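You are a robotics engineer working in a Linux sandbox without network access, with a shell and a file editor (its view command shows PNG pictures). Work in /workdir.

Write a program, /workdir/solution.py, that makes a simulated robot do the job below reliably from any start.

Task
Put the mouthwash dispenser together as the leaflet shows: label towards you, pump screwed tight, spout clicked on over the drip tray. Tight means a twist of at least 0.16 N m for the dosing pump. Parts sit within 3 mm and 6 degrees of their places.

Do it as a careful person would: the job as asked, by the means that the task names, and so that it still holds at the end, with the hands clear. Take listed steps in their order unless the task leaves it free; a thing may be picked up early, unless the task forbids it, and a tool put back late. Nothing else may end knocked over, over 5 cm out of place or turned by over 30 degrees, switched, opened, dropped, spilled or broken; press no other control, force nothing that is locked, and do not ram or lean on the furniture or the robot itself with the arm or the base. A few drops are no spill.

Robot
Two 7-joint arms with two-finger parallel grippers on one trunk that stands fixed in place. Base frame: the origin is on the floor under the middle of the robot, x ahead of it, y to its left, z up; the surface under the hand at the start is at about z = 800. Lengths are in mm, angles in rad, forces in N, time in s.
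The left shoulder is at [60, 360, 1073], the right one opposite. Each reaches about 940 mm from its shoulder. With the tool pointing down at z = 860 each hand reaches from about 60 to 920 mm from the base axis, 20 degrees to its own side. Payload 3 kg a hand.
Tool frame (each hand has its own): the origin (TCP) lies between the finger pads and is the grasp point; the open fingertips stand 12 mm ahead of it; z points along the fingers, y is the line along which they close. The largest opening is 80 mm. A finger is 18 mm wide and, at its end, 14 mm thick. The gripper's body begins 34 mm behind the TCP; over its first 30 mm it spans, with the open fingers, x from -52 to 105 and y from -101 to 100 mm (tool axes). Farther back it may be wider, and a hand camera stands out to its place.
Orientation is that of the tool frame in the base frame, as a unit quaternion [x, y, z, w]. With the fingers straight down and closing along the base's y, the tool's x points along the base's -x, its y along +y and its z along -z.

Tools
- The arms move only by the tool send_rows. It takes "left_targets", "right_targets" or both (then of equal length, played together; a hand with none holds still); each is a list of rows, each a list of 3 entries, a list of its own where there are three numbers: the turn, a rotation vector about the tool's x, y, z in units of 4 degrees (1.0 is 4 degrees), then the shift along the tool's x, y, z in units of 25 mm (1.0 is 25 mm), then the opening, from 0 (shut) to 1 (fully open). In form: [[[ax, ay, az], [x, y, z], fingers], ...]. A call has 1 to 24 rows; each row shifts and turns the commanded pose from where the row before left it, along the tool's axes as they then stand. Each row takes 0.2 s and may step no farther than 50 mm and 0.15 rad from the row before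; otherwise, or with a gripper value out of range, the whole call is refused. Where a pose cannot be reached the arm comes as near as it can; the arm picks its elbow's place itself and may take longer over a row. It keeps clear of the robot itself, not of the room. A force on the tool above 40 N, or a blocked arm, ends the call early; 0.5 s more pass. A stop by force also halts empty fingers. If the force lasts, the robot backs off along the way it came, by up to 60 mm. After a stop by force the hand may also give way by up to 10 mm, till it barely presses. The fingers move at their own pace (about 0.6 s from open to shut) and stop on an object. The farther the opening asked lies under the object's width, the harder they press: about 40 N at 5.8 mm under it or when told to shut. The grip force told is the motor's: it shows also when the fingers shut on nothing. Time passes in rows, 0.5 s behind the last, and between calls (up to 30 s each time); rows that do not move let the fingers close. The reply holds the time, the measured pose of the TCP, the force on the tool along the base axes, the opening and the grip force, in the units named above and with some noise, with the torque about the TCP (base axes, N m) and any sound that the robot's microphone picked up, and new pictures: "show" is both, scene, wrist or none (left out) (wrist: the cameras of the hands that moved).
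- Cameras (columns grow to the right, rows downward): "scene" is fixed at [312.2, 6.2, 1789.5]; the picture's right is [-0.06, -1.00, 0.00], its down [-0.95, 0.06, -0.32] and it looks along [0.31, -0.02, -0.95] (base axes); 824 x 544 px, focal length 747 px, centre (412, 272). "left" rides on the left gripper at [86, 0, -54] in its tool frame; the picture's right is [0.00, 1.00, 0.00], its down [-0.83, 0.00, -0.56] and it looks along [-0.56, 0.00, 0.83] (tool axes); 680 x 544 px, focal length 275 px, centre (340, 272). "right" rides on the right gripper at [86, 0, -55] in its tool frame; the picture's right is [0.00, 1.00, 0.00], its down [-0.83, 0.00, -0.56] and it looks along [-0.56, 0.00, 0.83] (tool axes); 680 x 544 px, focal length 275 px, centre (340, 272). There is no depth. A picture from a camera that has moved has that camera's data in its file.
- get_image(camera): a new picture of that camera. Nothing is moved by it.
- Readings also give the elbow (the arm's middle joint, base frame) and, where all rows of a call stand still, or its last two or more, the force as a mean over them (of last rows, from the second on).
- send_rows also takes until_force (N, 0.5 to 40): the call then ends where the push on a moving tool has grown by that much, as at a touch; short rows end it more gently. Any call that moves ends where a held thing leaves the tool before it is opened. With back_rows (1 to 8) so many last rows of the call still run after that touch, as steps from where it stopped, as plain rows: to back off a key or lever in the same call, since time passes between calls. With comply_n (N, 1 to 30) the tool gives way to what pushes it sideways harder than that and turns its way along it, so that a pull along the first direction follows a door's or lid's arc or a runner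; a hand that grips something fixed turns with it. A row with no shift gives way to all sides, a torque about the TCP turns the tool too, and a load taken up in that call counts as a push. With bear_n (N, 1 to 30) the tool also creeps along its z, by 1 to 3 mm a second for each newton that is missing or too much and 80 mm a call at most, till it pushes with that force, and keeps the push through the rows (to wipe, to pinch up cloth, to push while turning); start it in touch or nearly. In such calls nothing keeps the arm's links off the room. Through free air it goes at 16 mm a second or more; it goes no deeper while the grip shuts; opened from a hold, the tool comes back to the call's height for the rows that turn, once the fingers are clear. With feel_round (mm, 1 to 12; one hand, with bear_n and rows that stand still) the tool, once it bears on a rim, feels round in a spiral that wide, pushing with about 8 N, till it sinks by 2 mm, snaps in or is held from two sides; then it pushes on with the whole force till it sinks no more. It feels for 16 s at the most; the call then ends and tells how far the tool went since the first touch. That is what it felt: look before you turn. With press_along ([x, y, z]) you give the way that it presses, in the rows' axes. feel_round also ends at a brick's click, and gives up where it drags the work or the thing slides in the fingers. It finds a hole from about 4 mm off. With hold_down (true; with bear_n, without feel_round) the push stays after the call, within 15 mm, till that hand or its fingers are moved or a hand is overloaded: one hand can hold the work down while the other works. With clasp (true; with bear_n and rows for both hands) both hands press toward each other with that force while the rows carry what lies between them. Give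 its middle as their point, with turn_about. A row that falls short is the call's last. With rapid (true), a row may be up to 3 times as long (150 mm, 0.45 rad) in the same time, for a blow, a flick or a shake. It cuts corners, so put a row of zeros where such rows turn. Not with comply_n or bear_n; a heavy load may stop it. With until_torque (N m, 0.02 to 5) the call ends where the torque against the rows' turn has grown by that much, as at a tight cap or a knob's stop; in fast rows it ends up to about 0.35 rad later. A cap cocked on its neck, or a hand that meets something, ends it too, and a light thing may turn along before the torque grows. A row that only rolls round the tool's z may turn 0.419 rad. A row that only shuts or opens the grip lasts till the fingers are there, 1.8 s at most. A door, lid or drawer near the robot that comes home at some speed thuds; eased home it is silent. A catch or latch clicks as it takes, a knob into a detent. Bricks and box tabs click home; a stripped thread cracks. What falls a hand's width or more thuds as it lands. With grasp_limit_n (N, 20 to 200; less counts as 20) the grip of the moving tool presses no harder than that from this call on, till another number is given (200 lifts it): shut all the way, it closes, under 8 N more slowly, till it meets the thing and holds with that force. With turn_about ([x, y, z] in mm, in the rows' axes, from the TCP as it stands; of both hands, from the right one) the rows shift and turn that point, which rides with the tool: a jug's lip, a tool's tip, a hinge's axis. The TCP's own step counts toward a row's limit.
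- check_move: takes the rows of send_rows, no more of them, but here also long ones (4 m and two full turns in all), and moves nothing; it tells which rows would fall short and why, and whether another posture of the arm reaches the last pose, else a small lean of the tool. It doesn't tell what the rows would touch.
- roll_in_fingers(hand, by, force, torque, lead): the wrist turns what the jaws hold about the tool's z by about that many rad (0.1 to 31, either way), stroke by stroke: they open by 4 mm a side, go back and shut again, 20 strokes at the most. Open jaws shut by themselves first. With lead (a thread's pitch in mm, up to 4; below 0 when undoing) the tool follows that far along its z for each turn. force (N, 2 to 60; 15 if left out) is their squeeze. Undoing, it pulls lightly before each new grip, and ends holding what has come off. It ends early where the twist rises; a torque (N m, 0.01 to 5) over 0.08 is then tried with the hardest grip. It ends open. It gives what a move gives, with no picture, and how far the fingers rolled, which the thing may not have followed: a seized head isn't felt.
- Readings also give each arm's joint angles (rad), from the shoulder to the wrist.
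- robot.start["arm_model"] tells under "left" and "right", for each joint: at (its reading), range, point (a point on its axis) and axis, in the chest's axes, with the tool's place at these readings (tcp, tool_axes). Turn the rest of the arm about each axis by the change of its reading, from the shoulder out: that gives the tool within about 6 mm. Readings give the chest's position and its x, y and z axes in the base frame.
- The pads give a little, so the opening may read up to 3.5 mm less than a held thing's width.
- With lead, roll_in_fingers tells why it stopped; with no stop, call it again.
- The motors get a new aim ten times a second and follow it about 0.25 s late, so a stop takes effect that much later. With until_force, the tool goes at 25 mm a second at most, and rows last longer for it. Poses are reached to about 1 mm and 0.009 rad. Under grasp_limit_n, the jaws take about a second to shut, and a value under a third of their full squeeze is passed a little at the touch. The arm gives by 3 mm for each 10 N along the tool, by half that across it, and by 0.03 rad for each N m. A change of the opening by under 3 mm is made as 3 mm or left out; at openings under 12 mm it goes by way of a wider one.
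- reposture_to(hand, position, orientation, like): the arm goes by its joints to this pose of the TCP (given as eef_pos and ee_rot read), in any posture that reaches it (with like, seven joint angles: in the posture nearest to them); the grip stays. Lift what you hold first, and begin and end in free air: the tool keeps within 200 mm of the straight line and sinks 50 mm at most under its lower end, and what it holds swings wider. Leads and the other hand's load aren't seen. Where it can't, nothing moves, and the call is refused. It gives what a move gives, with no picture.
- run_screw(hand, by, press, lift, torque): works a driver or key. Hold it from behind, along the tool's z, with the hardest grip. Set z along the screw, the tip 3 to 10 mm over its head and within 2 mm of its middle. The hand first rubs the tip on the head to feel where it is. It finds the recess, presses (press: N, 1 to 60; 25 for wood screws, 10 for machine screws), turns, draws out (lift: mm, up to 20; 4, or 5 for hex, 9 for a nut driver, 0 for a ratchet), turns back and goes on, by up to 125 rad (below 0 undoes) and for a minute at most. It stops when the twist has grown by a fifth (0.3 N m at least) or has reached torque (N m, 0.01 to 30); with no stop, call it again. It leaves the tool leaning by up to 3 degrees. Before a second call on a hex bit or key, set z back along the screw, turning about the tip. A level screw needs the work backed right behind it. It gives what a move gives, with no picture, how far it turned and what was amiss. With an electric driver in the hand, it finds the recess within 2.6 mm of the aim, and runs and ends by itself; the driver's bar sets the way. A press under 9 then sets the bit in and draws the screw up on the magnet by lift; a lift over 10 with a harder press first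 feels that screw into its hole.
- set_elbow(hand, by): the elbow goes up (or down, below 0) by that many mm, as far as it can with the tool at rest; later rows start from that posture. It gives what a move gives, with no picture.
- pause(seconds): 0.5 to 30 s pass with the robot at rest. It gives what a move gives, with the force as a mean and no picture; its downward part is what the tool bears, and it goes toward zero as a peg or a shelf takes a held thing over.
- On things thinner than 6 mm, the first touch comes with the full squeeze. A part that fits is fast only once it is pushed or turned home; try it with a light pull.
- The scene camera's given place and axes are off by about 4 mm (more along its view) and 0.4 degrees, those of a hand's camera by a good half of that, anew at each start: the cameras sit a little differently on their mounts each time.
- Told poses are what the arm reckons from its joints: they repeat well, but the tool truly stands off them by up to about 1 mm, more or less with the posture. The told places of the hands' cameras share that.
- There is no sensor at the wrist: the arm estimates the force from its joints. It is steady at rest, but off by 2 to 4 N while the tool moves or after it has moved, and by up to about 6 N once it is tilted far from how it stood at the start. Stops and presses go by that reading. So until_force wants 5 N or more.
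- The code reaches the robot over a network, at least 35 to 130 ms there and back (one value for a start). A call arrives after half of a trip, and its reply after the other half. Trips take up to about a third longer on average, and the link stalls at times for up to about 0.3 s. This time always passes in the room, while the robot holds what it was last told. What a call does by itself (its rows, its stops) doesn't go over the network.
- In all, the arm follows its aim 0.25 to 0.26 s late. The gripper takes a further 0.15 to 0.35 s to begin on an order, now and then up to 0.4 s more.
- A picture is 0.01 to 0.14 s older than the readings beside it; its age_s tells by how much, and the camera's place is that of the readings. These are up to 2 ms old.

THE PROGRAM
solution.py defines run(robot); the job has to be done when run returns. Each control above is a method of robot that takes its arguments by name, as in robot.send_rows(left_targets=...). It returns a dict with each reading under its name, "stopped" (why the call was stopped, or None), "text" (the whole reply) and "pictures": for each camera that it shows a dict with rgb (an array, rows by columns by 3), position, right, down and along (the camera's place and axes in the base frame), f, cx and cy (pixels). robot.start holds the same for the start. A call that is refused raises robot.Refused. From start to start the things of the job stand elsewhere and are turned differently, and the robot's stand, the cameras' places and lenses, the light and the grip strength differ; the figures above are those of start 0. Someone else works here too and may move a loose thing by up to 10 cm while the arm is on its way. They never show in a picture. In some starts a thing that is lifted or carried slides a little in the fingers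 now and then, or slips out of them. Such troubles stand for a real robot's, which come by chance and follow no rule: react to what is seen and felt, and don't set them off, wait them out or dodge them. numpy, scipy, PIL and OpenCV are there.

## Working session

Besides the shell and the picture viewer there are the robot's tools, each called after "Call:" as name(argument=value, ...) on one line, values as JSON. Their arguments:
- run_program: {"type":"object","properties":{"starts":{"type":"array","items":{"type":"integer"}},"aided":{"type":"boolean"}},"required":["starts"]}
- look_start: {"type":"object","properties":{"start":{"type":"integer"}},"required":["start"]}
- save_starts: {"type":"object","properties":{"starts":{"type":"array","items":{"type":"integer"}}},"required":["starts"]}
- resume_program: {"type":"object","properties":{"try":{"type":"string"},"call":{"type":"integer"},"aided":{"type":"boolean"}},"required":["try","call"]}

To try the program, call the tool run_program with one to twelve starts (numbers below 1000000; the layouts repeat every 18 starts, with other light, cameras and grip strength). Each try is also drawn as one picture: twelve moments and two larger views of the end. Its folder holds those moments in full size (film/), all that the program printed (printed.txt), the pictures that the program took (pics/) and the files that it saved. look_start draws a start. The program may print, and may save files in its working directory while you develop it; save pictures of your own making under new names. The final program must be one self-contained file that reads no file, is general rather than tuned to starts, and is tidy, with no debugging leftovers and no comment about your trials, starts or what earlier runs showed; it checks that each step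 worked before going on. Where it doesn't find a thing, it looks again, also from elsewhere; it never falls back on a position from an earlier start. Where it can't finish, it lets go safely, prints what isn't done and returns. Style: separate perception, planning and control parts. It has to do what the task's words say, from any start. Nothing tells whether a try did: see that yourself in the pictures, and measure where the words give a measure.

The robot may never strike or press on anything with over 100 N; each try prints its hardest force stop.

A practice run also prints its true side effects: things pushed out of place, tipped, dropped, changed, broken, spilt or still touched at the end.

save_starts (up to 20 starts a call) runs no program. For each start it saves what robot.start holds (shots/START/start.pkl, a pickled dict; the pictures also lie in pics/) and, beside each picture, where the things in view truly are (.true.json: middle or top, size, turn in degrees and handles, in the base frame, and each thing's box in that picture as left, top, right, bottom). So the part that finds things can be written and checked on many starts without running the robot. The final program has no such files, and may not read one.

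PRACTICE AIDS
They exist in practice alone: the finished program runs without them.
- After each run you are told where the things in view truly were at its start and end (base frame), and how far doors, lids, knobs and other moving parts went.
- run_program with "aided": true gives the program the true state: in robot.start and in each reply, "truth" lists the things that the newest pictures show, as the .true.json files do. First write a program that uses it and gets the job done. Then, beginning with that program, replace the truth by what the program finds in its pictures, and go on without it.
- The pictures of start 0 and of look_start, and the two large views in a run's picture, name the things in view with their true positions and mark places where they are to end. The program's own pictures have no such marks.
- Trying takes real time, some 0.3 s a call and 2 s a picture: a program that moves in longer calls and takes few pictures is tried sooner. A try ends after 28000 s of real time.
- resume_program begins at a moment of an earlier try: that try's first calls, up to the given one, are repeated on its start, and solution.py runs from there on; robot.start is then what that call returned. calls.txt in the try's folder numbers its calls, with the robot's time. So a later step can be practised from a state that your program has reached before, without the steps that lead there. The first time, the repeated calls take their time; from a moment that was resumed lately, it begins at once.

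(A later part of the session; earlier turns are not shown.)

```bash
cd /workdir; cat src/g_task.py; cat dev/hook.py dev/build.sh; ls dev
```

```text
# ======================================================================================
# The job
# ======================================================================================

SCREW_TORQUE = 0.3        # N m; well over what counts as tight, and well under what turns the stand
CLICK_FORCE = 34.0        # N at the most
EMPTY = 0.8               # mm; jaws that read less hold nothing
MOST_SETBACKS = 8

# Heights over its seat at which a part halts to be lined up; the first is clear of the seat's rim.
HALTS = {TRAY: (17,), GRATE: (16,), BOTTLE: (39,), PUMP: (110, 46), SPOUT: (20,)}
# How high over its seat a part may stand and count as set in; the spout sinks further as it clicks.
SEATED_WITHIN = {TRAY: 2.2, GRATE: 2.5, BOTTLE: 2.5, PUMP: 2.5, SPOUT: 4.0}

# Looks at the work area by the left hand, mirrored for the right: target on the board, distance, yaw, lean.
SURVEY = [((0, 170), 270, 0, 10), ((0, 110), 270, 80, 20), ((-40, 20), 230, -20, -25), ((0, 150), 260, -85, 0)]


@dataclass
class Load:
    kind: Kind
    hand: Hand
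    in_jaws: np.ndarray   # the thing's pose in the tool frame
    firm: bool            # whether the grip is good enough to seat it with

    @property
    def pose(self):
        return self.hand.tool @ self.in_jaws

    def tool_for(self, T):
        return T @ inverse(self.in_jaws)


class Job:
    def __init__(self, robot):
        self.hands = [Hand(robot, name) for name in ("left", "right")]
        self.arms = [hand.arm for hand in self.hands]
        self.scene = Scene()
        self.load = None
        self.tight = self.clicked = False
        self.failed = []      # tool poses that didn't work out

    def hand_of(self, arm):
        return self.hands[self.arms.index(arm)]

    # ---- moving and looking ----

    def obstacles(self):
        obstacles = self.scene.obstacles()
        if any(kind not in self.scene.poses and not (self.load and self.load.kind is kind) for kind in PARTS[:3]):
            obstacles += Boxes.spanning(((*-WORK_AREA, 0), (*WORK_AREA, 125))).at(self.scene.board)
        return obstacles

    def travel(self, hand, goal, onward=()):
        """Takes a hand to a pose on a clear way, if it can get there and on to the further poses."""
        for other in self.hands:
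            if other is not hand and goal is not hand.arm.home:
                self.park(other)
        boxes = hand.boxes + self.load.kind.boxes.at(self.load.in_jaws) if self.load else hand.boxes
        for legs in routes(hand.arm, hand.tool, hand.reading("joint angles")[6], goal, boxes, self.obstacles())[:3]:
            path = hand.path(legs) or [goal]
            if hand.reaches([*path, *onward]):
                hand.follow(path)
                return True
        return False

    def park(self, hand):
        if apart(hand.tool, hand.arm.home)[0] > 20 and not self.travel(hand, hand.arm.home):
            raise Setback(f"the {hand.name} hand has no clear way back")

    def look(self, hand):
        view = hand.look()
        if self.load:
            self.check_grip()
            in_jaws = self.scene.in_jaws(self.load.kind, self.load.in_jaws, view)
            if in_jaws is None:
                raise Setback(f"the {self.load.kind.name} can't be made out in the jaws")
            self.load.in_jaws = in_jaws
            view.covers.append((self.load.kind.shape, view.tool @ in_jaws))
        self.scene.observe(view)
        return view

    def look_at(self, hands, target, distance, yaw, lean):
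        """A view of the target from about this side, or None if no hand can get there."""
        options = [(cost + apart(hand.tool, T)[0] / 200, hand, T) for hand in hands for cost, T in
                   vantages(hand.arm, hand.lens.mount[:3, 3], target, distance, yaw, lean, hand.boxes, self.obstacles())]
        for _, hand, T in sorted(options, key=lambda option: option[0]):
            if self.travel(hand, T):
                return self.look(hand)
        return None

    def look_round(self):
        views = []
        for hand in sorted(self.hands, key=lambda hand: -apart(hand.tool, hand.arm.home)[0]):
            hand.opening, side = FULL_OPENING, hand.arm.side
            for (x, y), distance, yaw, lean in SURVEY:
                target = carry(self.scene.board, (x, side * y, 20))
                views.append(self.look_at([hand], target, distance, side * yaw * DEG, lean * DEG))
        return [view for view in views if view]

    def survey(self):
        """Finds the board and the stand, and calibrates the cameras on them."""
        scene = self.scene
        if BOARD not in scene.poses and not scene.find_board([hand.view() for hand in self.hands]):
            for hand in self.hands:
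                hand.move(shifted(hand.arm.home, (120, -hand.arm.side * 150, 60)), ROW_SHIFT)
            if not scene.find_board([hand.look() for hand in self.hands]):
                raise Setback("the work board is not in sight")
        views = self.look_round()
        if not scene.find(STAND):
            raise Setback("the stand is not in sight")
        scene.calibrate(views)

    def locate(self, kind):
        """Makes sure that a thing's pose is known, looking again from other sides as need be."""
        scene = self.scene
        if kind not in scene.missing or len(scene.missing[kind]) > 1 and scene.find(kind):
            return
        if kind in scene.poses:
            place = carry(scene.poses[kind], kind.shape.middle)
            for yaw in (0, 80, -80):
                self.look_at(self.hands, np.r_[place[:2], scene.floor(place)], 250, yaw * DEG, 10 * DEG)
                if len(scene.missing[kind]) > 1 and scene.find(kind):
                    return
        self.look_round()
        if not scene.find(kind):
            raise Setback(f"the {kind.name} is not in sight")

    def find_label(self):
        scene = self.scene
        for _ in range(4):
            if scene.label_side() is not None or BOTTLE in scene.missing:
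                break
            T = scene.poses[BOTTLE] @ upright((0, 0, 0), np.argmin(scene.faces[:, 1]) * np.pi / 2)
            self.look_at(self.hands, carry(T, LABEL.mean(0)), 200, np.arctan2(T[1, 0], T[0, 0]), -25 * DEG)
        if scene.label_side() is None:
            raise Setback("the bottle's label is not in sight")

    # ---- taking and carrying ----

    def plan(self, kind, holds):
        scene = self.scene
        options = transfers(kind, holds, scene.seats(kind), lambda: scene.spare_places(kind), self.arms,
                            scene.obstacles(kind))
        return sorted(options, key=lambda option: option.cost + self.misgiving(option.goal @ option.hold.grip.tool))

    def misgiving(self, tool):
        """An extra cost for tool poses like those that didn't work out."""
        return sum(6 for other in self.failed if apart(tool, other)[0] < 12 and apart(tool, other)[1] < 9 * DEG)

    def take(self, kind):
        scene = self.scene
        self.locate(kind)
        if kind is BOTTLE:
            self.find_label()
        planned_for = scene.poses[kind]
        holds = holds_on(kind, planned_for, self.arms, scene.obstacles(kind))
        for hold in holds:
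            hold.cost += self.misgiving(planned_for @ hold.tool)
        for hold in list(dict.fromkeys(option.hold for option in self.plan(kind, holds)))[:6]:
            hand, tool = self.hand_of(hold.arm), planned_for @ hold.tool
            hand.opening = hold.opening
            self.failed.append(tool)
            if self.travel(hand, drawn_back(tool, 70), [tool]):
                break
        else:
            raise Setback(f"the hand can't get at the {kind.name}")
        self.close_in(hand, kind, hold.tool, planned_for)
        hand.jaws(0)
        if not -4 < hand.width - hold.grip.width < 3 or hand.width < EMPTY:
            self.let_go(hand, hold.opening)
            scene.lose(kind)
            raise Setback(f"the jaws missed the {kind.name}")
        self.failed.pop()
        self.load = Load(kind, hand, inverse(hold.grip.tool), hold.grip.seats)
        del scene.poses[kind]
        self.lift()
        self.look(hand)

    def close_in(self, hand, kind, grasp, planned_for):
        """Brings the open jaws round a thing, looking on the way; `grasp` is the tool's pose in the thing's frame."""
        scene = self.scene
        for back in (30, 0):
            self.look(hand)
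            tool = scene.poses[kind] @ grasp
            distance, angle = apart(tool, planned_for @ grasp)
            if kind in scene.missing or distance > 8 or angle > 12 * DEG:
                self.failed.pop()
                raise Setback(f"the {kind.name} is not where it was")
            if back:
                hand.move(drawn_back(tool, back))
        hand.settle(drawn_back(tool, 30))
        if hand.feel(tool, 5.0, TOUCH + 2) and apart(hand.tool, tool)[0] > 3:
            hand.move(drawn_back(hand.tool, 50))
            raise Setback(f"the fingers touched something on their way to the {kind.name}")

    def lift(self):
        """Raises the load clear of where it lay, straight up or back along the fingers, whichever has more room."""
        hand, start = self.load.hand, self.load.hand.tool
        boxes, obstacles = hand.boxes + self.load.kind.boxes.at(self.load.in_jaws), self.obstacles()
        height = HALTS[self.load.kind][0] if self.scene.off_seat(self.load.kind, self.load.pose)[0] < 8 else 18
        ends = [shifted(start, Z * height), drawn_back(start, height / max(-start[2, 2], 0.5))]
        hand.move(max(ends, key=lambda end: boxes.at(sweep(start, end, shift=3)).gap(obstacles).sum()), 8.0)

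    def check_grip(self):
        load = self.load
        if load.hand.emptied or load.hand.width < EMPTY:
            self.load = None
            place = carry(load.pose, load.kind.shape.middle)
            self.scene.put(load.kind, resting(load.kind, load.kind.rests[0], place, self.scene.floor(place)))
            self.scene.lose(load.kind)
            raise Setback(f"the {load.kind.name} slipped out of the jaws")

    def let_go(self, hand, opening):
        hand.jaws(opening)
        hand.move(drawn_back(hand.tool, 60))

    def deliver(self):
        """Takes the load to its seat, or to a spare place if it needs another grip first."""
        load = self.load
        grip = Grip(inverse(load.in_jaws), load.hand.width, seats=load.firm)
        for option in self.plan(load.kind, [Hold(load.hand.arm, grip, grip.tool, grip.opening, 0)])[:6]:
            tool = option.goal @ grip.tool
            self.failed.append(tool)
            height = HALTS[load.kind][0] if option.seating else 14
            if self.travel(load.hand, shifted(tool, Z * height), [tool, drawn_back(tool, 60)]):
                (self.seat if option.seating else self.set_down)(option.goal)
                self.failed.pop()
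                return
        raise Setback(f"there is no way to put the {load.kind.name} down")

    def line_up(self, goal, height):
        """Holds the load this high over where `goal()` says, looking till it is there."""
        hand = self.load.hand
        for _ in range(4):
            self.look(hand)
            tool = shifted(self.load.tool_for(goal()), Z * height)
            distance, angle = apart(hand.tool, tool)
            if distance > 25 or angle > 20 * DEG:
                raise Setback(f"the {self.load.kind.name} is no longer lined up")
            hand.settle(tool)
            if distance < 1.2 and angle < 1.5 * DEG:
                break

    def release(self):
        """Opens the jaws, backs off, and looks how the thing lies."""
        load, scene = self.load, self.scene
        self.check_grip()
        scene.put(load.kind, load.pose)
        self.load = None
        self.let_go(load.hand, load.hand.width + JAW_ROOM)
        self.look(load.hand)

    def set_down(self, goal):
        load = self.load
        self.look(load.hand)
        load.hand.move(shifted(load.tool_for(goal), Z * 12))
        load.hand.feel(shifted(load.tool_for(goal), -Z * 3))
        self.release()

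    def seat(self, planned):
        load, hand, scene, kind = self.load, self.load.hand, self.scene, self.load.kind

        def goal():
            if STAND in scene.missing:
                raise Setback("the stand is not where it was")
            seat = min(scene.seats(kind), key=lambda seat: apart(seat, planned)[1])
            return seat if kind.symmetry else pose(seat[:3, 3], turn_between(load.pose[:3, 2], Z) @ load.pose[:3, :3])

        for height in HALTS[kind]:
            if height < HALTS[kind][0] and hand.feel(shifted(load.tool_for(goal()), Z * height), 5.0):
                break
            self.line_up(goal, height)
        else:
            hand.feel(shifted(load.tool_for(goal()), -Z * 2.5), 3.0)
        self.check_grip()
        if scene.off_seat(kind, load.pose)[1] > SEATED_WITHIN[kind]:
            hand.feel_round(4)
            hand.feel(shifted(hand.tool, -Z * (scene.off_seat(kind, load.pose)[1] + 2.5)), 3.0)
            self.check_grip()
        if scene.off_seat(kind, load.pose)[1] > SEATED_WITHIN[kind]:
            hand.move(shifted(hand.tool, Z * (goal()[2, 3] + HALTS[kind][0] - load.pose[2, 3])), 8.0)
            self.failed.pop()
            raise Setback(f"the {kind.name} didn't go in")
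        if kind is SPOUT:
            self.clicked = hand.press(CLICK_FORCE)
        self.release()
        self.check_seat(kind)

    def check_seat(self, kind):
        scene = self.scene
        if kind not in scene.missing:
            sideways, upwards, angle = scene.off_seat(kind, scene.poses[kind])
            if sideways < 2.2 and upwards < SEATED_WITHIN[kind] and angle < 4.5 * DEG:
                scene.accept(kind)
                return
        raise Setback(f"the {kind.name} doesn't sit right")

    def tighten(self):
        """Screws the pump down from above till the twist has risen, and checks that it has sunk."""
        scene = self.scene
        grips = [Grip(pointing_down((0, 0, 99), a * DEG), 37.5) for a in range(0, 360, 15)]
        planned_for = upright(scene.poses[PUMP][:3, 3])
        options = [(cost + abs(arm.solve((planned_for @ grip.tool)[None])[0][0, 6] - arm.limits[6].mean()), arm, grip)
                   for arm in self.arms
                   for grip, cost in zip(grips, cost_table(arm, [planned_for], grips, scene.obstacles(PUMP))[0])
                   if np.isfinite(cost)]
        for _, arm, grip in sorted(options, key=lambda option: option[0])[:6]:
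            hand, tool = self.hand_of(arm), planned_for @ grip.tool
            hand.opening = grip.opening
            if self.travel(hand, drawn_back(tool, 50), [tool]):
                break
        else:
            raise Setback("the hand can't get at the pump's collar")
        self.look(hand)
        tool = upright(carry(scene.poses[PUMP], (0, 0, 96.5)) - Z * 96.5) @ grip.tool
        if STAND in scene.missing or apart(tool, hand.tool)[0] > 58:
            raise Setback("the dispenser is not where it was")
        hand.settle(drawn_back(tool, 32))
        if hand.feel(tool, 5.0, TOUCH + 2):
            hand.move(drawn_back(tool, 50))
            raise Setback("the fingers touched the pump on their way to its collar")
        risen = hand.screw(2.6, SCREW_TORQUE) or hand.screw(1, SCREW_TORQUE)
        scene.put(PUMP, shifted(scene.poses[PUMP], Z * (hand.tool[2, 3] - tool[2, 3])))
        self.let_go(hand, grip.opening)
        del scene.seated[PUMP]
        self.look(hand)
        self.check_seat(PUMP)
        sunk = -scene.off_seat(PUMP, scene.poses[PUMP])[1]
        self.tight = risen and sunk > THREAD_LENGTH - 1.8
        scene.accept(PUMP, THREAD_LENGTH if self.tight else sunk)
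        if not self.tight:
            raise Setback("the pump is not screwed down yet")

    # ---- the whole ----

    def undone(self):
        steps = [f"the {kind.name} is not in its place" for kind in PARTS if kind not in self.scene.seated]
        return steps + ["the pump is not tight"] * (not self.tight) + ["the spout is not clicked on"] * (not self.clicked)

    def step(self):
        scene = self.scene
        if self.load:
            self.check_grip()
            return self.deliver()
        if STAND not in scene.poses:
            return self.survey()
        for kind in (STAND, BOTTLE, TRAY, SPOUT, GRATE, PUMP):
            self.locate(kind)
        if PUMP in scene.seated and not self.tight:
            return self.tighten()
        return self.take(next(kind for kind in PARTS if kind not in scene.seated))

    def work(self):
        setbacks = 0
        while setbacks < MOST_SETBACKS and len(self.scene.seated) < len(PARTS):
            try:
                self.step()
            except Setback as setback:
                setbacks += 1
                print(f"Setback: {setback}.")
        for hand in self.hands:
            try:
                self.park(hand)
            except Setback as setback:
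                print(f"Setback: {setback}.")


def run(robot):
    job = Job(robot)
    job.work()
    undone = job.undone()
    print("Not done: " + "; ".join(undone) + "." if undone else "The dispenser is put together.")


# ---- development hook ----
import pickle as _pk, time as _tm, functools as _ft
np.set_printoptions(precision=1,suppress=True,linewidth=200)
_TN={'tray':'drip tray','grate':'drip grate','bottle':'square mouthwash bottle','pump':'dosing pump','spout':'pump spout','stand':'dispenser stand'}
_S=dict(n=0,job=None,clock=0,log=[])
def _p(*a): print('%5.0f'%_S['clock'],*a,flush=True)
def _wrap(cls,name,after=None,before=None):
    f=getattr(cls,name)
    def g(self,*a,**k):
        if before: before(self,*a,**k)
        r=f(self,*a,**k)
        if after: after(self,r,*a,**k)
        return r
    setattr(cls,name,g)
def _sent(h,r,*a,**k):
    _S['clock']=h.reply['clock']
    if r or 'heard' in h.reply: _p('   stop:',(r or '').split(': ')[-1][:45],h.reply.get('heard',''),h.tool[:3,3],'F',h.reading('ft_force'),'w',h.width)
_wrap(Hand,'send',_sent)
_wrap(Hand,'screw',lambda h,r,*a:_p('   screw',r,h.reply['stopped'],h.reply.get('fingers rolled'),h.tool[:3,3],h.reply.get('heard','')))
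_wrap(Hand,'jaws',lambda h,r,o:_p('   jaws %.0f -> %.1f'%(o,h.width)))
_wrap(Hand,'reaches',lambda h,r,p:r or _p('   not reachable',p[-1][:3,3]))
def _tool(T): return '%s head %.0f lean %.0f'%(T[:3,3],heading(T)/DEG,np.arccos(min(1,-T[2,2]))/DEG)
_look0=Job.look
def _look(job,hand):
    try: return _look0(job,hand)
    finally:
        sc=job.scene; v=hand.view(); _S['n']+=1; poses={k:T for k,T in sc.poses.items() if k is not BOARD}
        if job.load: poses[job.load.kind]=v.tool@job.load.in_jaws
        truth={t['name']:t for t in hand.reply.get('truth') or []}; out=[]
        im=np.ascontiguousarray((255*(v.rgb[...,::-1]/255.)**.7).astype(np.uint8))
        for k,T in poses.items():
            cov=[(j.shape,U) for j,U in poses.items() if j is not k]+[(HOLDER,sc.board)]
            for q in v.edges(k.shape,T,cov).pixels: cv2.circle(im,(int(q[0]*16),int(q[1]*16)),8,(255,0,255) if k in sc.missing else (0,0,255),-1,cv2.LINE_AA,4)
            if np.linalg.norm(carry(T,k.shape.middle)-v.camera[:3,3])<220:
                a=agreement(k,T,[v],cov); t=truth.get(_TN[k.name])
                if a is not None: out.append('%s%s %.2f%s'%(k.name,'?'*(k in sc.missing),a,' %s'%(carry(T,k.shape.middle)-t['centre']) if t else ''))
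        cv2.putText(im,str(_S['n']),(5,20),0,.7,(0,255,255),2); cv2.imwrite('dbg%03d.jpg'%_S['n'],im)
        _S['log'].append(dict(n=_S['n'],hand=hand.name,tcp=hand.reading('eef_pos'),width=hand.width,told=hand.lens.told,mount=hand.lens.mount,pic=hand.reply['pictures'][hand.name],poses={k.name:T for k,T in poses.items()},board=sc.board,truth=truth,load=job.load and job.load.kind.name))
        if out or STAND in sc.poses: _p('  look',_S['n'],hand.name[0],_tool(hand.tool),'|',', '.join(out))
Job.look=_look
_wrap(Job,'take',None,lambda j,k:_p('TAKE',k.name))
_wrap(Job,'seat',None,lambda j,g:_p('SEAT',j.load.kind.name))
_wrap(Job,'set_down',None,lambda j,g:_p('SET DOWN',j.load.kind.name,g[:3,3]))
_wrap(Job,'tighten',None,lambda j:_p('TIGHTEN'))
_wrap(Scene,'find',lambda s,r,k:_p('  find',k.name,r,'%s tilt %.0f'%(carry(s.poses[k],k.shape.middle),tilt_of(s.poses[k])/DEG) if r else ''))
_wrap(Scene,'off_seat',lambda s,r,k,T:r[0]<8 and _p('   off seat %s %.1f %.1f %.1f'%(k.name,r[0],r[1],r[2]/DEG)))
_run0=run
def run(robot):
    try: _run0(robot)
    finally: _pk.dump(_S['log'],open('log.pkl','wb'))
_plan0=Job.plan
def _plan(job,kind,holds):
    r=_plan0(job,kind,holds)
    _p('   plan',kind.name,len(holds),'holds;',', '.join('%s%s %.1f(%.1f)'%(o.hold.arm.hand[0],'S' if o.seating else 'p',o.cost,o.hold.cost) for o in r[:4]))
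    return r
Job.plan=_plan
_wrap(Hand,'feel_round',lambda h,r,w:_p('   feel_round',h.reply['text'][:300].split('clock')[0],h.tool[:3,3]))
#!/bin/bash
cd /workdir; if [ "$1" = final ]; then cat src/*.py > solution.py; else cat src/*.py dev/hook.py > solution.py; fi; python -c "import solution" && python -m pyflakes solution.py 2>/dev/null | head
base0.py
build.sh
camoff.py
col.pkl
colours.py
d.py
e1.py
e10.py
e11.py
e2.py
e3.py
e4.py
e5.py
e6.py
e7.py
e8.py
e9.py
found.pkl
hook.py
layouts.pkl
layouts.py
lib.py
m_hand.py
m_parts.py
m_parts2.py
m_parts3.py
m_stand.py
meas.py
mont.py
show.py
t_b.py
t_bm.py
t_cal.py
t_col.py
t_f.py
t_find.py
t_map.py
t_mc.py
t_pad.py
t_pad2.py
t_plan.py
t_s.py
t_stand.py
t_tray.py
t_why.py
t_why2.py
x_cal5.pkl
x_cal5b.pkl
x_cal5c.pkl
x_stand.pkl
```

Call:
run_program(starts=[54,55,56,57,58,59], aided=true)

```text
start 54: the program ran to its end; ended at 436 s after 207 calls; force stops 0; side effects: none; picture: runs/020_start54/film.png
truly, at the start (base frame, mm): drip tray middle [736.0, 72.0, 820.0], turned 88.0 degrees; drip grate middle [592.0, -91.0, 825.0], turned 58.0 degrees; square mouthwash bottle middle [633.0, 174.0, 865.0], turned -119.0 degrees; dosing pump middle [752.0, -249.0, 819.0], turned -96.0 degrees; pump spout middle [726.0, 211.0, 818.0], turned 50.0 degrees; dispenser stand middle [600.0, 40.0, 830.0], turned -90.0 degrees; grey work board middle [640.0, 40.0, 857.0], turned -90.0 degrees; measuring jug middle [870.0, 370.0, 872.0], turned 140.0 degrees; dispenser leaflet middle [883.0, 40.0, 933.0], turned -90.0 degrees; check stamp middle [800.0, -360.0, 834.0], turned -90.0 degrees; cleaning check card middle [630.0, -440.0, 800.0], turned -88.0 degrees; mug middle [700.0, 570.0, 847.0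], turned 0.0 degrees; new toilet roll middle [910.0, -270.0, 857.0], turned 0.0 degrees; glass cleaner spray middle [900.0, 515.0, 935.0], turned 0.0 degrees
truly, at the end (base frame, mm): drip tray middle [600.0, 4.0, 834.0], turned 0.0 degrees; drip grate middle [600.0, 3.0, 849.0], turned -90.0 degrees; square mouthwash bottle middle [599.0, 77.0, 879.0], turned -90.0 degrees; dosing pump middle [599.0, 77.0, 896.0], turned 45.0 degrees; pump spout middle [600.0, 49.0, 959.0], turned -90.0 degrees; cleaning check card middle [630.0, -440.0, 800.0], turned -88.0 degrees; mug middle [700.0, 570.0, 847.0], turned 0.0 degrees
truly, parts that move: ink pad lid turns from 0 (shut) to 180 (open) degrees: 180 at the start, 180 to 180 on the way, 180 at the end
2 -0.1  0.1], pump 0.63 [-1.  -0.3 -0.2]
  269   look 35 l [601.2  77.3 983.5] head -135 lean 51 | stand 0.72 [0.3 0.1 0.3], tray 0.65 [-0.   0.   0.2], grate 0.68 [0.1 0.8 0.5], bottle 0.84 [ 0.2 -0.1  0.1], pump 0.64 [-0.7 -0.3  0.5]
  278    stop: the force on the tool changed by as much as w  [601.1  77.7 938.4] F [1.1 0.2 0.9] w 34.0
  278    off seat pump 0.6 1.0 0.2
  278    off seat pump 0.6 1.0 0.2
  279    jaws 44 -> 44.0
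  282   look 36 l [633.9 111.5 976. ] head -135 lean 51 | stand 0.68 [0.2 0.1 0.3], bottle 0.80 [-0.7 -0.7  1. ], pump 0.49 [-1.6 -1.1  0.4]
  282    off seat pump 1.0 0.2 0.2
  282 TIGHTEN
  289   look 37 l [599.8  75.1 989.6] head -75 lean 0 | bottle 0.74 [-0.8 -0.9  1.1], pump 0.56 [-0.4  0.1  0.4]
  295    screw True the twist at the wrist rose to the torque asked for 12.584 [599.7  75.8 934.3] 
  358    jaws 48 -> 47.0
  360   look 38 l [599.7  75.2 994.4] head -92 lean 1 | bottle 0.78 [-0.   0.2  1. ], pump 0.64 [0.4 1.1 1.2]
  360    off seat pump 1.0 -5.0 0.5
  360    off seat pump 1.0 -5.0 0.5
  360 TAKE spout
  360    plan spout 72 holds; lS 0.0(0.0), lS 0.7(0.7), lS 0.8(0.6), lS 0.9(0.8)
  369   look 39 l [714.4 197.6 896. ] head 51 lean 7 | stand 0.84 [0.  0.1 0.3], spout 0.77 [ 0.7  0.4 -0.3]
  372   look 40 l [711.7 194.1 856.6] head 51 lean 7 | stand 0.44 [0.  0.1 0.3], spout 0.80 [ 0.9  0.3 -0.2]
  379    jaws 0 -> 28.9
  381   look 41 l [711.4 192.5 844.8] head 50 lean 6 | stand 0.22 [0.  0.1 0.3], spout 0.75 [ 0.3  1.1 -0.1]
  381    plan spout 1 holds; lS 0.0(0.0)
  390 SEAT spout
  390   look 42 l [599.2  76.7 986.1] head -90 lean 0 | bottle 0.74 [-0.2  0.1  1. ], pump 0.62 [-0.2  0.1  0.3], spout 0.69 [ 0.4 -0.8  0.2]
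  395   look 43 l [599.6  76.3 985.1] head -90 lean 0 | bottle 0.76 [-0.  0.  1.], pump 0.64 [-0.  -0.   0.3], spout 0.71 [-0.2 -1.3  0.2]
  401    stop: the force on the tool changed by as much as w  [600.4  75.9 973.5] F [0.  1.  0.1] w 28.6
  402    stop: the force on the tool changed by as much as w  [599.6  76.2 972.7] F [ 1.9  1.1 -1. ] w 28.6
  402    off seat spout 0.5 7.4 0.1
  419    feel_round  [599.6  76.3 965.7]
  419    off seat spout 0.3 0.5 1.3
  420    off seat spout 0.4 0.4 0.5
  426    stop:  snap [600.6  75.9 964.3] F [-0.9  2.  21.1] w 28.6
  429    jaws 39 -> 38.6
  432   look 44 l [ 600.    77.5 1025.7] head -90 lean 0 | bottle 0.74 [ 1.  -0.8  1. ], pump 0.42 [ 1.  -0.8  0.2], spout 0.75 [-0.5  0.2  0.4]
  432    off seat spout 0.6 0.2 0.4
The dispenser is put together.

start 55: the program ran to its end; ended at 401 s after 201 calls; force stops 0; side effects: none; picture: runs/020_start55/film.png
truly, at the start (base frame, mm): drip tray middle [667.0, 124.0, 820.0], turned -80.0 degrees; drip grate middle [740.0, -255.0, 820.0], turned 80.0 degrees; square mouthwash bottle middle [557.0, 12.0, 865.0], turned 168.0 degrees; dosing pump middle [523.0, -307.0, 817.0], turned -110.0 degrees; pump spout middle [710.0, -44.0, 818.0], turned -157.0 degrees; dispenser stand middle [600.0, -110.0, 830.0], turned -90.0 degrees; grey work board middle [640.0, -110.0, 857.0], turned -90.0 degrees; measuring jug middle [870.0, 220.0, 872.0], turned 140.0 degrees; glass cleaner spray trigger middle [863.0, 365.0, 1025.0], turned to -0.0 degrees (shut 0.0, open 20.0); cleaning check card middle [630.0, -590.0, 800.0], turned -88.0 degrees; check stamp middle [800.0, -510.0, 834.0], turned -90.0 degrees; dispenser leaflet middle [883.0, -110.0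, 933.0], turned -90.0 degrees; mug middle [700.0, 420.0, 847.0], turned 0.0 degrees; new toilet roll middle [910.0, -420.0, 857.0], turned 0.0 degrees; bathroom cleaner spray trigger middle [823.0, 485.0, 1025.0], turned to -0.0 degrees (shut 0.0, open 20.0)
truly, at the end (base frame, mm): drip tray middle [600.0, -145.0, 834.0], turned -90.0 degrees; drip grate middle [601.0, -145.0, 849.0], turned -90.0 degrees; square mouthwash bottle middle [600.0, -73.0, 879.0], turned -90.0 degrees; dosing pump middle [600.0, -73.0, 896.0], turned -14.0 degrees; pump spout middle [600.0, -101.0, 959.0], turned -90.0 degrees; mug middle [700.0, 420.0, 847.0], turned 0.0 degrees; cleaning check card middle [630.0, -590.0, 800.0], turned -88.0 degrees; bathroom cleaner spray trigger middle [823.0, 485.0, 1025.0], turned to -0.0 degrees (shut 0.0, open 20.0)
truly, parts that move: glass cleaner spray trigger turns from 0 (shut) to 20 (open) degrees: -0 at the start, -0 to -0 on the way, -0 at the end; bathroom cleaner spray trigger turns from 0 (shut) to 20 (open) degrees: -0 at the start, -0 to -0 on the way, -0 at the end; second drawer unit drawer slides from 0 (shut) to 535 (open) mm: 0 at the start, 0 to 0 on the way, 0 at the end; left cupboard door turns from 0 (shut) to 108 (open) degrees: 0 at the start, 0 to 0 on the way, 0 at the end
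tle 0.75 [-0.4  0.3 -0.4], pump 0.68 [-1.8 -0.  -1.3]
  245   look 34 l [603.8 -68.6 986.3] head -135 lean 50 | stand 0.72 [-1.3  0.4 -0.6], tray 0.57 [-0.9  0.9 -0.5], grate 0.75 [-1.8  0.9 -0.5], bottle 0.76 [-0.5  0.4 -0.4], pump 0.68 [-1.4  0.1 -0.6]
  253    stop: the force on the tool changed by as much as w  [603.8 -68.4 946.6] F [ 0.3 -0.1  1.3] w 34.1
  255    stop: the force on the tool changed by as much as w  [603.8 -69.  941.2] F [ 0.9 -1.3  3. ] w 34.1
  255    off seat pump 0.5 0.4 0.2
  255    off seat pump 0.5 0.4 0.2
  256    jaws 44 -> 43.9
  259   look 35 l [636.2 -36.9 979.5] head -135 lean 50 | stand 0.67 [-1.3  0.4 -0.6], bottle 0.77 [-2.1 -0.5 -0. ], pump 0.49 [-1.6 -0.2 -0.7]
  259    off seat pump 0.7 0.0 0.2
  259 TIGHTEN
  270   look 36 r [597.7 -72.9 988.4] head 75 lean 0 | stand 0.70 [ 0.1 -0.2 -0.5], tray 0.46 [ 0.2 -1.  -0.4], grate 0.82 [-0.6 -0.7 -0.3], bottle 0.75 [-0.9 -1.1  0.1], pump 0.56 [-0.2 -0.3 -0.5]
  276    screw True the twist at the wrist rose to the torque asked for 12.374 [600.3 -74.2 934.2] 
  340    jaws 48 -> 47.3
  343   look 37 r [599.4 -73.6 993.6] head 124 lean 0 | grate 0.74 [-0.2 -0.8 -0.4], bottle 0.67 [ 0.3 -0.2  0.1], pump 0.65 [ 1.3 -1.6  1.2]
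  343    off seat pump 1.7 -4.2 1.1
  343    off seat pump 1.7 -4.2 1.1
  343 TAKE spout
  343    plan spout 47 holds; lS 0.8(0.8), lS 1.3(1.3), rS 1.3(1.3), lS 1.6(1.6)
  354   look 38 l [728.9 -38.1 894.3] head -138 lean 6 | spout 0.77 [ 0.4 -0.2 -0.4]
  357   look 39 l [731.6 -35.1 857.4] head -137 lean 7 | spout 0.82 [ 0.3 -0.2 -0.2]
  363    jaws 0 -> 28.6
  365   look 40 l [735.  -33.4 845.5] head -137 lean 7 | spout 0.71 [ 0.6 -0.   0.3]
  365    plan spout 1 holds; lS 0.0(0.0)
  371 SEAT spout
  372   look 41 l [598.  -74.6 983.6] head -71 lean 1 | bottle 0.71 [-0.5 -0.   0.2], pump 0.58 [-0.5 -0.1 -0.5], spout 0.74 [-0.7  0.7  0. ]
  376   look 42 l [599.2 -73.5 983.8] head -71 lean 0 | bottle 0.68 [-0.5 -0.1  0.3], pump 0.58 [-0.5 -0.2 -0.4], spout 0.73 [-0.5  0.7  0.4]
  383    stop: the force on the tool changed by as much as w  [600.  -73.8 966.4] F [-0.1 -1.3 -0.8] w 28.6
  383    off seat spout 0.5 2.4 0.2
  383    off seat spout 0.5 2.4 0.2
  391    stop:  snap [600.7 -73.8 965.1] F [-2.3  0.9 20.7] w 28.6
  393    jaws 39 -> 38.6
  396   look 43 l [ 600.1  -73.6 1026.6] head -71 lean 0 | bottle 0.73 [-0.3 -1.1  0.3], pump 0.58 [-0.3  0.2 -0.4], spout 0.80 [ 0.3 -1.2 -1.3]
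  396    off seat spout 1.8 -0.9 1.1
The dispenser is put together.

start 56: the program ran to its end; ended at 419 s after 196 calls; force stops 0; side effects: none; picture: runs/020_start56/film.png
truly, at the start (base frame, mm): drip tray middle [779.0, 208.0, 820.0], turned -75.0 degrees; drip grate middle [755.0, 112.0, 820.0], turned 91.0 degrees; square mouthwash bottle middle [744.0, -152.0, 865.0], turned -91.0 degrees; dosing pump middle [787.0, -268.0, 822.0], turned -22.0 degrees; pump spout middle [841.0, -236.0, 818.0], turned -90.0 degrees; dispenser stand middle [700.0, -10.0, 830.0], turned -90.0 degrees; grey work board middle [740.0, -10.0, 857.0], turned -90.0 degrees; cleaning check card middle [730.0, -490.0, 800.0], turned -88.0 degrees; check stamp middle [900.0, -410.0, 834.0], turned -90.0 degrees
truly, at the end (base frame, mm): drip tray middle [698.0, -46.0, 834.0], turned 178.0 degrees; drip grate middle [698.0, -46.0, 849.0], turned -92.0 degrees; square mouthwash bottle middle [701.0, 26.0, 879.0], turned -92.0 degrees; dosing pump middle [701.0, 26.0, 896.0], turned -80.0 degrees; pump spout middle [700.0, -2.0, 959.0], turned -92.0 degrees
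truly, parts that move: glass cleaner spray trigger turns from 0 (shut) to 20 (open) degrees: -0 at the start, -0 to -0 on the way, -0 at the end; ink pad lid turns from 0 (shut) to 180 (open) degrees: 180 at the start, 180 to 180 on the way, 180 at the end
k 30 r [699.5  26.3 989.3] head 75 lean 0 | tray 0.57 [-0.3  0.7 -0.3], grate 0.93 [-0.4  0.6 -0.3], bottle 0.69 [-1.1  1.5  0.6], pump 0.64 [-0.6  0.2 -0.1]
  252    screw True the twist at the wrist rose to the torque asked for 12.549 [699.2  26.1 934.6] 
  315    jaws 48 -> 47.9
  318   look 31 r [699.6  25.  994.4] head 123 lean 1 | tray 0.54 [-0.4  0.5 -0.5], grate 0.83 [-0.5  0.4 -0.5], bottle 0.64 [-0.6  0.1  0.5], pump 0.60 [-0.4 -1.   1.4]
  318    off seat pump 1.2 -4.4 0.5
  318    off seat pump 1.2 -4.4 0.5
  318 TAKE spout
  318    plan spout 4 holds; rp 18.4(8.4), rp 18.4(8.4), rp 18.4(8.4), rp 20.1(9.7)
  331   look 32 r [ 836.2 -303.4  890.1] head -91 lean 30 | spout 0.85 [0.1 0.2 0.2]
  334   look 33 r [ 839.5 -282.   855.1] head -91 lean 30 | spout 0.88 [0.1 0.3 0.2]
  341    jaws 0 -> 9.1
  343   look 34 r [ 840.6 -278.   847.4] head -90 lean 30 | spout 0.88 [0.1 0.4 1.3]
  343    plan spout 1 holds; rp 10.0(0.0), rp 10.0(0.0), rp 10.0(0.0)
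  355 SET DOWN spout [ 500.5 -133.8  800.5]
  355   look 35 r [ 553.  -102.6  834. ] head 30 lean 31 | spout 0.80 [-0.4  0.7  0.5]
  358    stop: the force on the tool changed by as much as w  [ 552.7 -103.6  821.4] F [-0.9  0.8 -0.8] w 9.1
  359    stop: the force on the tool changed by as much as w  [ 553.  -103.8  821.5] F [-1.6  1.8 -0.9] w 9.1
  360    jaws 19 -> 19.2
  363   look 36 r [579.8 -88.1 872.1] head 30 lean 31 | spout 0.72 [-0.2  0.1  2. ]
  363 TAKE spout
  363    plan spout 272 holds; lS 0.0(0.0), rS 0.0(0.0), lS 0.4(0.2), rS 0.7(0.7)
  373   look 37 l [ 509.8 -129.1  889.3] head 30 lean 7 | spout 0.80 [ 1.7 -0.2 -1.9]
  376   look 38 l [ 505.9 -130.7  845.9] head 30 lean 6 | spout 0.82 [ 1.8 -0.1 -1.8]
  383    jaws 0 -> 29.1
  385   look 39 l [ 506.  -132.3  834.1] head 30 lean 6 | spout 0.74 [ 1.4  0.1 -2.5]
  385    plan spout 1 holds; lS 0.0(0.0)
  392 SEAT spout
  393   look 40 l [701.5  26.2 984.7] head -93 lean 1 | bottle 0.83 [ 0.  -0.6  0.5], pump 0.68 [ 0.1 -0.5 -0.2], spout 0.70 [ 0.5 -1.6 -1.4]
  400    stop: the force on the tool changed by as much as w  [701.5  25.9 964.6] F [-0.3  0.4  0.7] w 29.1
  400    off seat spout 0.5 0.7 0.4
  400    off seat spout 0.5 0.7 0.4
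  408    stop:  snap [701.7  24.  962.8] F [-5.2  2.3 21.6] w 29.1
  411    jaws 39 -> 39.1
  414   look 41 l [ 701.3   26.9 1024.2] head -93 lean 2 | bottle 0.86 [-0.  -0.8  0.6], pump 0.56 [ 0.  -0.7 -0.1], spout 0.80 [ 0.4 -0.5 -0.4]
  414    off seat spout 0.7 -0.3 0.7
The dispenser is put together.

start 57: the program ran to its end; ended at 459 s after 226 calls; force stops 0; side effects: none; picture: runs/020_start57/film.png
truly, at the start (base frame, mm): drip tray middle [594.0, 336.0, 818.0], turned -140.0 degrees; drip grate middle [618.0, 137.0, 820.0], turned 178.0 degrees; square mouthwash bottle middle [795.0, 184.0, 865.0], turned 49.0 degrees; dosing pump middle [620.0, -6.0, 822.0], turned -96.0 degrees; pump spout middle [797.0, 311.0, 818.0], turned 41.0 degrees; dispenser stand middle [700.0, 90.0, 830.0], turned -90.0 degrees; grey work board middle [740.0, 90.0, 857.0], turned -90.0 degrees
truly, at the end (base frame, mm): drip tray middle [700.0, 55.0, 834.0], turned 180.0 degrees; drip grate middle [700.0, 54.0, 849.0], turned -91.0 degrees; square mouthwash bottle middle [700.0, 126.0, 879.0], turned -89.0 degrees; dosing pump middle [700.0, 126.0, 896.0], turned 116.0 degrees; pump spout middle [700.0, 99.0, 959.0], turned -90.0 degrees
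truly, parts that move: glass cleaner spray trigger turns from 0 (shut) to 20 (open) degrees: -0 at the start, -0 to -0 on the way, -0 at the end; bathroom cleaner spray trigger turns from 0 (shut) to 20 (open) degrees: -0 at the start, -0 to -0 on the way, -0 at the end
ump 0.69 [-0.2  0.8 -0.7]
  305   look 40 l [699.5 131.3 987.9] head -72 lean 61 | stand 0.24 [1.1 0.3 0.4], tray 0.55 [ 0.8 -0.5  0.3], bottle 0.57 [0.3 0.1 1.2], pump 0.63 [-0.7  0.2 -0.2]
  313    stop: the force on the tool changed by as much as w  [700.2 131.4 947.7] F [1.6 0.7 0. ] w 34.4
  314    stop: the force on the tool changed by as much as w  [699.7 131.5 947.4] F [ 1.9  0.4 -2.8] w 34.4
  314    off seat pump 0.2 5.7 0.2
  317    stop: it sank and bears again, or is held from two   [699.9 131.8 940.9] F [3.2 0.4 0.5] w 34.6
  317    feel_round  [699.9 131.8 940.9]
  317    off seat pump 0.3 -0.7 0.5
  318    off seat pump 0.2 -0.8 0.5
  320    jaws 45 -> 44.5
  323   look 41 l [683.7 181.6 967.4] head -71 lean 61 | stand 0.66 [0.  1.3 0.2], bottle 0.68 [-1.   1.2  1. ], pump 0.52 [ 0.5  0.3 -0.3]
  323    off seat pump 1.8 -0.6 0.5
  323 TIGHTEN
  328   look 42 l [700.9 126.4 989.4] head -60 lean 0 | bottle 0.68 [-0.6  0.1  1.1], pump 0.51 [-0.6  0.1  0.4]
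  335    screw True the twist at the wrist rose to the torque asked for 12.305 [700.6 126.  934.7] 
  398    jaws 48 -> 47.8
  401   look 43 l [699.9 126.1 994.8] head -72 lean 0 | bottle 0.64 [0.5 0.1 1.1], pump 0.54 [0.2 0.4 1.5]
  401    off seat pump 0.2 -4.9 0.7
  401    off seat pump 0.2 -4.9 0.7
  401 TAKE spout
  401    plan spout 90 holds; lS 0.0(0.0), lS 0.4(0.2), lS 0.5(0.2), lS 0.7(0.7)
  408   look 44 l [783.5 299.  897.5] head 41 lean 6 | stand 0.59 [0.2 0.2 0.3], spout 0.76 [ 0.5 -0.1  0.4]
  411   look 45 l [779.4 296.1 857. ] head 41 lean 6 | spout 0.80 [ 0.4 -0.2  0.3]
  417    jaws 0 -> 29.0
  420   look 46 l [777.4 293.  845.3] head 41 lean 6 | spout 0.70 [ 0.6 -0.5  0.5]
  420    plan spout 1 holds; lS 0.0(0.0)
  427 SEAT spout
  428   look 47 l [701.  127.7 986.7] head -90 lean 1 | bottle 0.72 [ 0.6 -0.   1.1], pump 0.60 [0.5 0.2 0.4], spout 0.64 [-0.1 -0.8 -0.2]
  434   look 48 l [700.5 125.9 985.6] head -90 lean 1 | bottle 0.73 [0.7 0.  1.1], pump 0.59 [0.5 0.2 0.4], spout 0.65 [-0.9 -0.6  0.7]
  440    stop: the force on the tool changed by as much as w  [700.8 125.9 973.8] F [ 0.3 -0.2  1.3] w 29.0
  441    off seat spout 0.2 1.4 0.2
  441    off seat spout 0.2 1.4 0.2
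  450    stop:  snap [701.4 125.4 965.1] F [-3.7  0.6 21.1] w 28.6
  452    jaws 39 -> 38.7
  455   look 49 l [ 700.6  126.9 1024.9] head -91 lean 1 | bottle 0.73 [ 0.8 -0.1  1.2], pump 0.45 [0.6 0.1 0.5], spout 0.73 [-0.1 -0.7  0.5]
  455    off seat spout 0.6 0.1 0.6
The dispenser is put together.

start 58: the program ran to its end; ended at 116 s after 52 calls; force stops 0; side effects: none; picture: runs/020_start58/film.png
truly, at the start (base frame, mm): drip tray middle [693.0, 236.0, 819.0], turned 146.0 degrees; drip grate middle [673.0, -267.0, 825.0], turned 27.0 degrees; square mouthwash bottle middle [783.0, 47.0, 865.0], turned -95.0 degrees; dosing pump middle [620.0, -176.0, 822.0], turned -97.0 degrees; pump spout middle [666.0, 92.0, 818.0], turned 173.0 degrees; mug middle [800.0, 470.0, 847.0], turned 0.0 degrees; measuring jug middle [970.0, 270.0, 872.0], turned 140.0 degrees; glass cleaner spray middle [1000.0, 415.0, 935.0], turned 0.0 degrees; bathroom cleaner spray middle [960.0, 535.0, 935.0], turned 0.0 degrees
truly, at the end (base frame, mm): drip tray middle [694.0, -30.0, 862.0], turned 30.0 degrees; drip grate middle [673.0, -267.0, 825.0], turned 27.0 degrees; square mouthwash bottle middle [783.0, 47.0, 865.0], turned -95.0 degrees; dosing pump middle [620.0, -176.0, 822.0], turned -97.0 degrees; pump spout middle [666.0, 92.0, 818.0], turned 173.0 degrees
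truly, parts that move: second drawer unit drawer slides from 0 (shut) to 535 (open) mm: 0 at the start, 0 to 0 on the way, 0 at the end
   41   find stand True [700.2 -60.4 829.4] tilt 0
   41   find bottle True [782.8  47.3 864.4] tilt 0
   41   find tray True [692.5 237.  818.1] tilt 12
   41   find spout True [665.9  92.5 818. ] tilt 6
   41   find grate True [ 673.  -267.   824.7] tilt 9
   41   find pump True [ 619.9 -176.   821.3] tilt 81
   41 TAKE tray
   41    plan tray 38 holds; lS 0.4(0.3), lS 0.5(0.1), lS 1.6(0.7), lS 1.8(0.8)
   70   look 9 l [683.5 243.7 898.3] head 57 lean 7 | tray 0.84 [ 0.2  0.8 -0.9]
   72   look 10 l [689.5 241.4 860.2] head 57 lean 7 | tray 0.83 [ 0.5  0.9 -1.3]
   80    jaws 0 -> 55.1
   82   look 11 l [691.5 240.8 848.6] head 57 lean 7 | tray 0.81 [ 0.6  0.2 -0.7]
   82    plan tray 1 holds; lS 0.2(0.0)
   88    stop: the held thing left the tool; the commanded p  [698.8 -62.4 917.3] F [ 0.4  1.6 -0.1] w 0.3
Setback: the left hand was stopped: stopped in row 24 (left hand): the held thing left the tool; the commanded pose is now the measured one.
Setback: the tray slipped out of the jaws.
   93   look 12 l [701.  -63.  987.7] head 0 lean 0 | 
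   97   look 13 l [713.2 -32.5 985. ] head 65 lean 10 | 
   97   find tray True [ 998.7 -274.9  811. ] tilt 10
   97 TAKE tray
   97    plan tray 0 holds; 
Setback: the hand can't get at the tray.
   97 TAKE tray
   97    plan tray 0 holds; 
Setback: the hand can't get at the tray.
   97 TAKE tray
   97    plan tray 0 holds; 
Setback: the hand can't get at the tray.
   97 TAKE tray
   97    plan tray 0 holds; 
Setback: the hand can't get at the tray.
   97 TAKE tray
   97    plan tray 0 holds; 
Setback: the hand can't get at the tray.
   97 TAKE tray
   97    plan tray 0 holds; 
Setback: the hand can't get at the tray.
Not done: the tray is not in its place; the grate is not in its place; the bottle is not in its place; the pump is not in its place; the spout is not in its place; the pump is not tight; the spout is not clicked on.

start 59: the program ran to its end; ended at 426 s after 214 calls; force stops 0; side effects: none; picture: runs/020_start59/film.png
truly, at the start (base frame, mm): drip tray middle [571.0, 136.0, 820.0], turned 108.0 degrees; drip grate middle [681.0, 79.0, 820.0], turned 65.0 degrees; square mouthwash bottle middle [739.0, 165.0, 865.0], turned 75.0 degrees; dosing pump middle [671.0, -174.0, 822.0], turned 177.0 degrees; pump spout middle [561.0, -151.0, 812.0], turned -60.0 degrees; glass cleaner spray trigger middle [913.0, 415.0, 1025.0], turned to -0.0 degrees (shut 0.0, open 20.0); dispenser stand middle [650.0, -60.0, 830.0], turned -90.0 degrees; grey work board middle [690.0, -60.0, 857.0], turned -90.0 degrees; measuring jug middle [920.0, 270.0, 872.0], turned 140.0 degrees; bathroom cleaner spray trigger middle [873.0, 535.0, 1025.0], turned to -0.0 degrees (shut 0.0, open 20.0); mug middle [750.0, 470.0, 847.0], turned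 0.0 degrees; cleaning check card middle [680.0, -540.0, 800.0], turned -88.0 degrees; glass cleaner spray middle [950.0, 415.0, 935.0], turned 0.0 degrees
truly, at the end (base frame, mm): drip tray middle [649.0, -96.0, 834.0], turned 90.0 degrees; drip grate middle [650.0, -96.0, 849.0], turned -90.0 degrees; square mouthwash bottle middle [650.0, -24.0, 879.0], turned -89.0 degrees; dosing pump middle [650.0, -24.0, 896.0], turned -178.0 degrees; pump spout middle [649.0, -51.0, 959.0], turned -91.0 degrees; mug middle [750.0, 470.0, 847.0], turned 0.0 degrees; cleaning check card middle [680.0, -540.0, 800.0], turned -88.0 degrees
truly, parts that move: glass cleaner spray trigger turns from 0 (shut) to 20 (open) degrees: -0 at the start, -0 to -0 on the way, -0 at the end; bathroom cleaner spray trigger turns from 0 (shut) to 20 (open) degrees: -0 at the start, -0 to -0 on the way, -0 at the end
-1.5  1.7] w 34.0
  280    off seat pump 0.8 7.2 0.4
  284    stop: it sank and bears again, or is held from two   [645.1 -24.6 938.6] F [-1.2 -1.   2.3] w 34.0
  284    feel_round  [645.1 -24.6 938.6]
  284    off seat pump 1.1 0.7 0.4
  285    off seat pump 1.1 0.5 0.4
  287    jaws 44 -> 44.1
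  289   look 39 r [605.4 -25.4 979.6] head 0 lean 42 | stand 0.57 [-0.1 -0.1  0.1], tray 0.57 [ 0.6  0.1 -0.3], grate 0.75 [-0.3 -0.4  0. ], bottle 0.54 [ 0.1 -0.1  0.8], pump 0.55 [-0.9 -0.7  0.3]
  289    off seat pump 1.1 0.2 0.5
  289 TIGHTEN
  296   look 40 r [650.  -25.3 989.5] head 75 lean 0 | stand 0.61 [ 0.1 -0.1  0.1], tray 0.48 [ 1.3 -0.1 -0. ], grate 0.77 [ 0.2 -0.4  0. ], bottle 0.67 [ 0.3 -0.   0.8], pump 0.57 [-0.  -1.1  0.2]
  301    screw True the twist at the wrist rose to the torque asked for 12.549 [649.3 -24.4 934.3] 
  365    jaws 48 -> 47.1
  367   look 41 r [649.  -24.5 994.1] head 107 lean 0 | tray 0.54 [ 1.1  0.  -0. ], grate 0.75 [ 0.1 -0.3 -0. ], bottle 0.64 [0.3 0.  0.8], pump 0.53 [ 0.1 -1.2  1.2]
  367    off seat pump 1.2 -4.8 0.3
  367    off seat pump 1.2 -4.8 0.3
  367 TAKE spout
  367    plan spout 107 holds; lS 2.8(2.8), rS 2.8(2.8), lS 3.0(2.9), rS 3.0(2.9)
  379   look 42 l [ 546.1 -125.5  893. ] head -78 lean 2 | stand 0.77 [-0.2  0.  -0.3], spout 0.83 [-0.3 -0.1 -0.1], tray 0.67 [ 0.5  0.3 -0.6], grate 0.84 [-0.4 -0.3 -0.2], bottle 0.30 [-0.2  0.1  0.4]
  383   look 43 l [ 546.3 -126.7  852. ] head -79 lean 2 | stand 0.68 [-0.2 -0.  -0.2], spout 0.85 [-0.3 -0.2  0. ], tray 0.68 [ 0.8  0.1 -0.6], grate 0.92 [-0.2 -0.4 -0. ]
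  390    jaws 0 -> 28.6
  392   look 44 l [ 546.1 -127.2  839.9] head -78 lean 1 | stand 0.68 [-0.2 -0.  -0.2], tray 0.71 [ 0.8  0.1 -0.5], grate 0.22 [-0.3  0.1 -0.5], spout 0.82 [ 0.  -1.3 -0.1]
  392    plan spout 1 holds; lS 0.0(0.0)
  396 SEAT spout
  397   look 45 l [649.3 -23.6 991.7] head -105 lean 1 | bottle 0.83 [-0.2 -0.1  0.5], pump 0.67 [-0.3 -0.2 -0.2], spout 0.84 [-0.6 -1.3 -0.3]
  402   look 46 l [649.2 -23.2 990.4] head -103 lean 3 | bottle 0.79 [-0.2 -0.2  0.5], pump 0.71 [-0.2 -0.2 -0.3], spout 0.81 [ 0.  -1.8 -0.8]
  408    off seat spout 0.9 0.9 0.1
  408    off seat spout 0.9 0.9 0.1
  416    stop:  snap [650.3 -24.5 970.3] F [-2.8  1.5 23. ] w 28.6
  418    jaws 39 -> 38.5
  421   look 47 l [ 650.6  -20.4 1031.7] head -103 lean 3 | bottle 0.78 [-0.3 -0.3  0.5], pump 0.64 [-0.5 -0.3 -0.2], spout 0.79 [ 0.2 -1.3 -0.3]
  421    off seat spout 0.6 -0.1 0.4
The dispenser is put together.
```

```bash
cd /workdir; grep -l "left the tool" runs/*/printed.txt runs/*/calls.txt 2>/dev/null; ls runs | wc -l; ls runs; grep -h "left the tool" runs/*/printed.txt | grep -v Setback
```

```text
runs/017_start3/printed.txt
runs/018_start3/printed.txt
runs/018_start5/printed.txt
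runs/019_start3/printed.txt
runs/020_start57/printed.txt
runs/020_start58/printed.txt
42
002_start2
003_start5
005_start5
006_start5
007_start5
008_start5
009_start5
010_start5
011_start5
012_start5
013_start5
014_start12
014_start16
015_start36
015_start37
015_start38
015_start39
015_start40
015_start41
015_start42
015_start43
016_start44
016_start45
016_start46
016_start47
016_start49
016_start50
016_start51
016_start53
017_start3
018_start3
018_start5
019_start2
019_start3
019_start5
019_start7
020_start54
020_start55
020_start56
020_start57
020_start58
020_start59
  118    stop: stopped in row 4 (left hand): the held thing left the tool; the commanded pose is now the measured one  [529.9 -22.  906.3] F [ 0.5  0.1 -0.1] w 37.4
  529    stop: stopped in row 7 (left hand): the held thing left the tool; the commanded pose is now the measured one  [610.7 205.7 991.2] F [ 0.8  0.9 -0.4] w 41.4
  206    stop: the held thing left the tool; the commanded p  [636.1 196.8 892.9] F [ 1.5 -1.  -1.1] w 0.0
  381    stop: the held thing left the tool; the commanded p  [ 481.7 -167.4  905.4] F [-1.3  0.8  0.5] w 34.9
  344    stop: the held thing left the tool; the commanded p thud [ 770.2  279.3 1010.2] F [0.2 1.6 0.2] w 0.0
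   88    stop: the held thing left the tool; the commanded p  [589.3 335.5 846.2] F [ 0.8 -2.  -1.7] w 44.2
  183    stop: the held thing left the tool; the commanded p  [794.9 182.8 916.6] F [-0.2 -1.4  7.6] w 26.2
  192    stop: the held thing left the tool; the commanded p  [798.4 210.9 986.5] F [ 0.5 -0.2 -2. ] w 0.0
   88    stop: the held thing left the tool; the commanded p  [698.8 -62.4 917.3] F [ 0.4  1.6 -0.1] w 0.3
```

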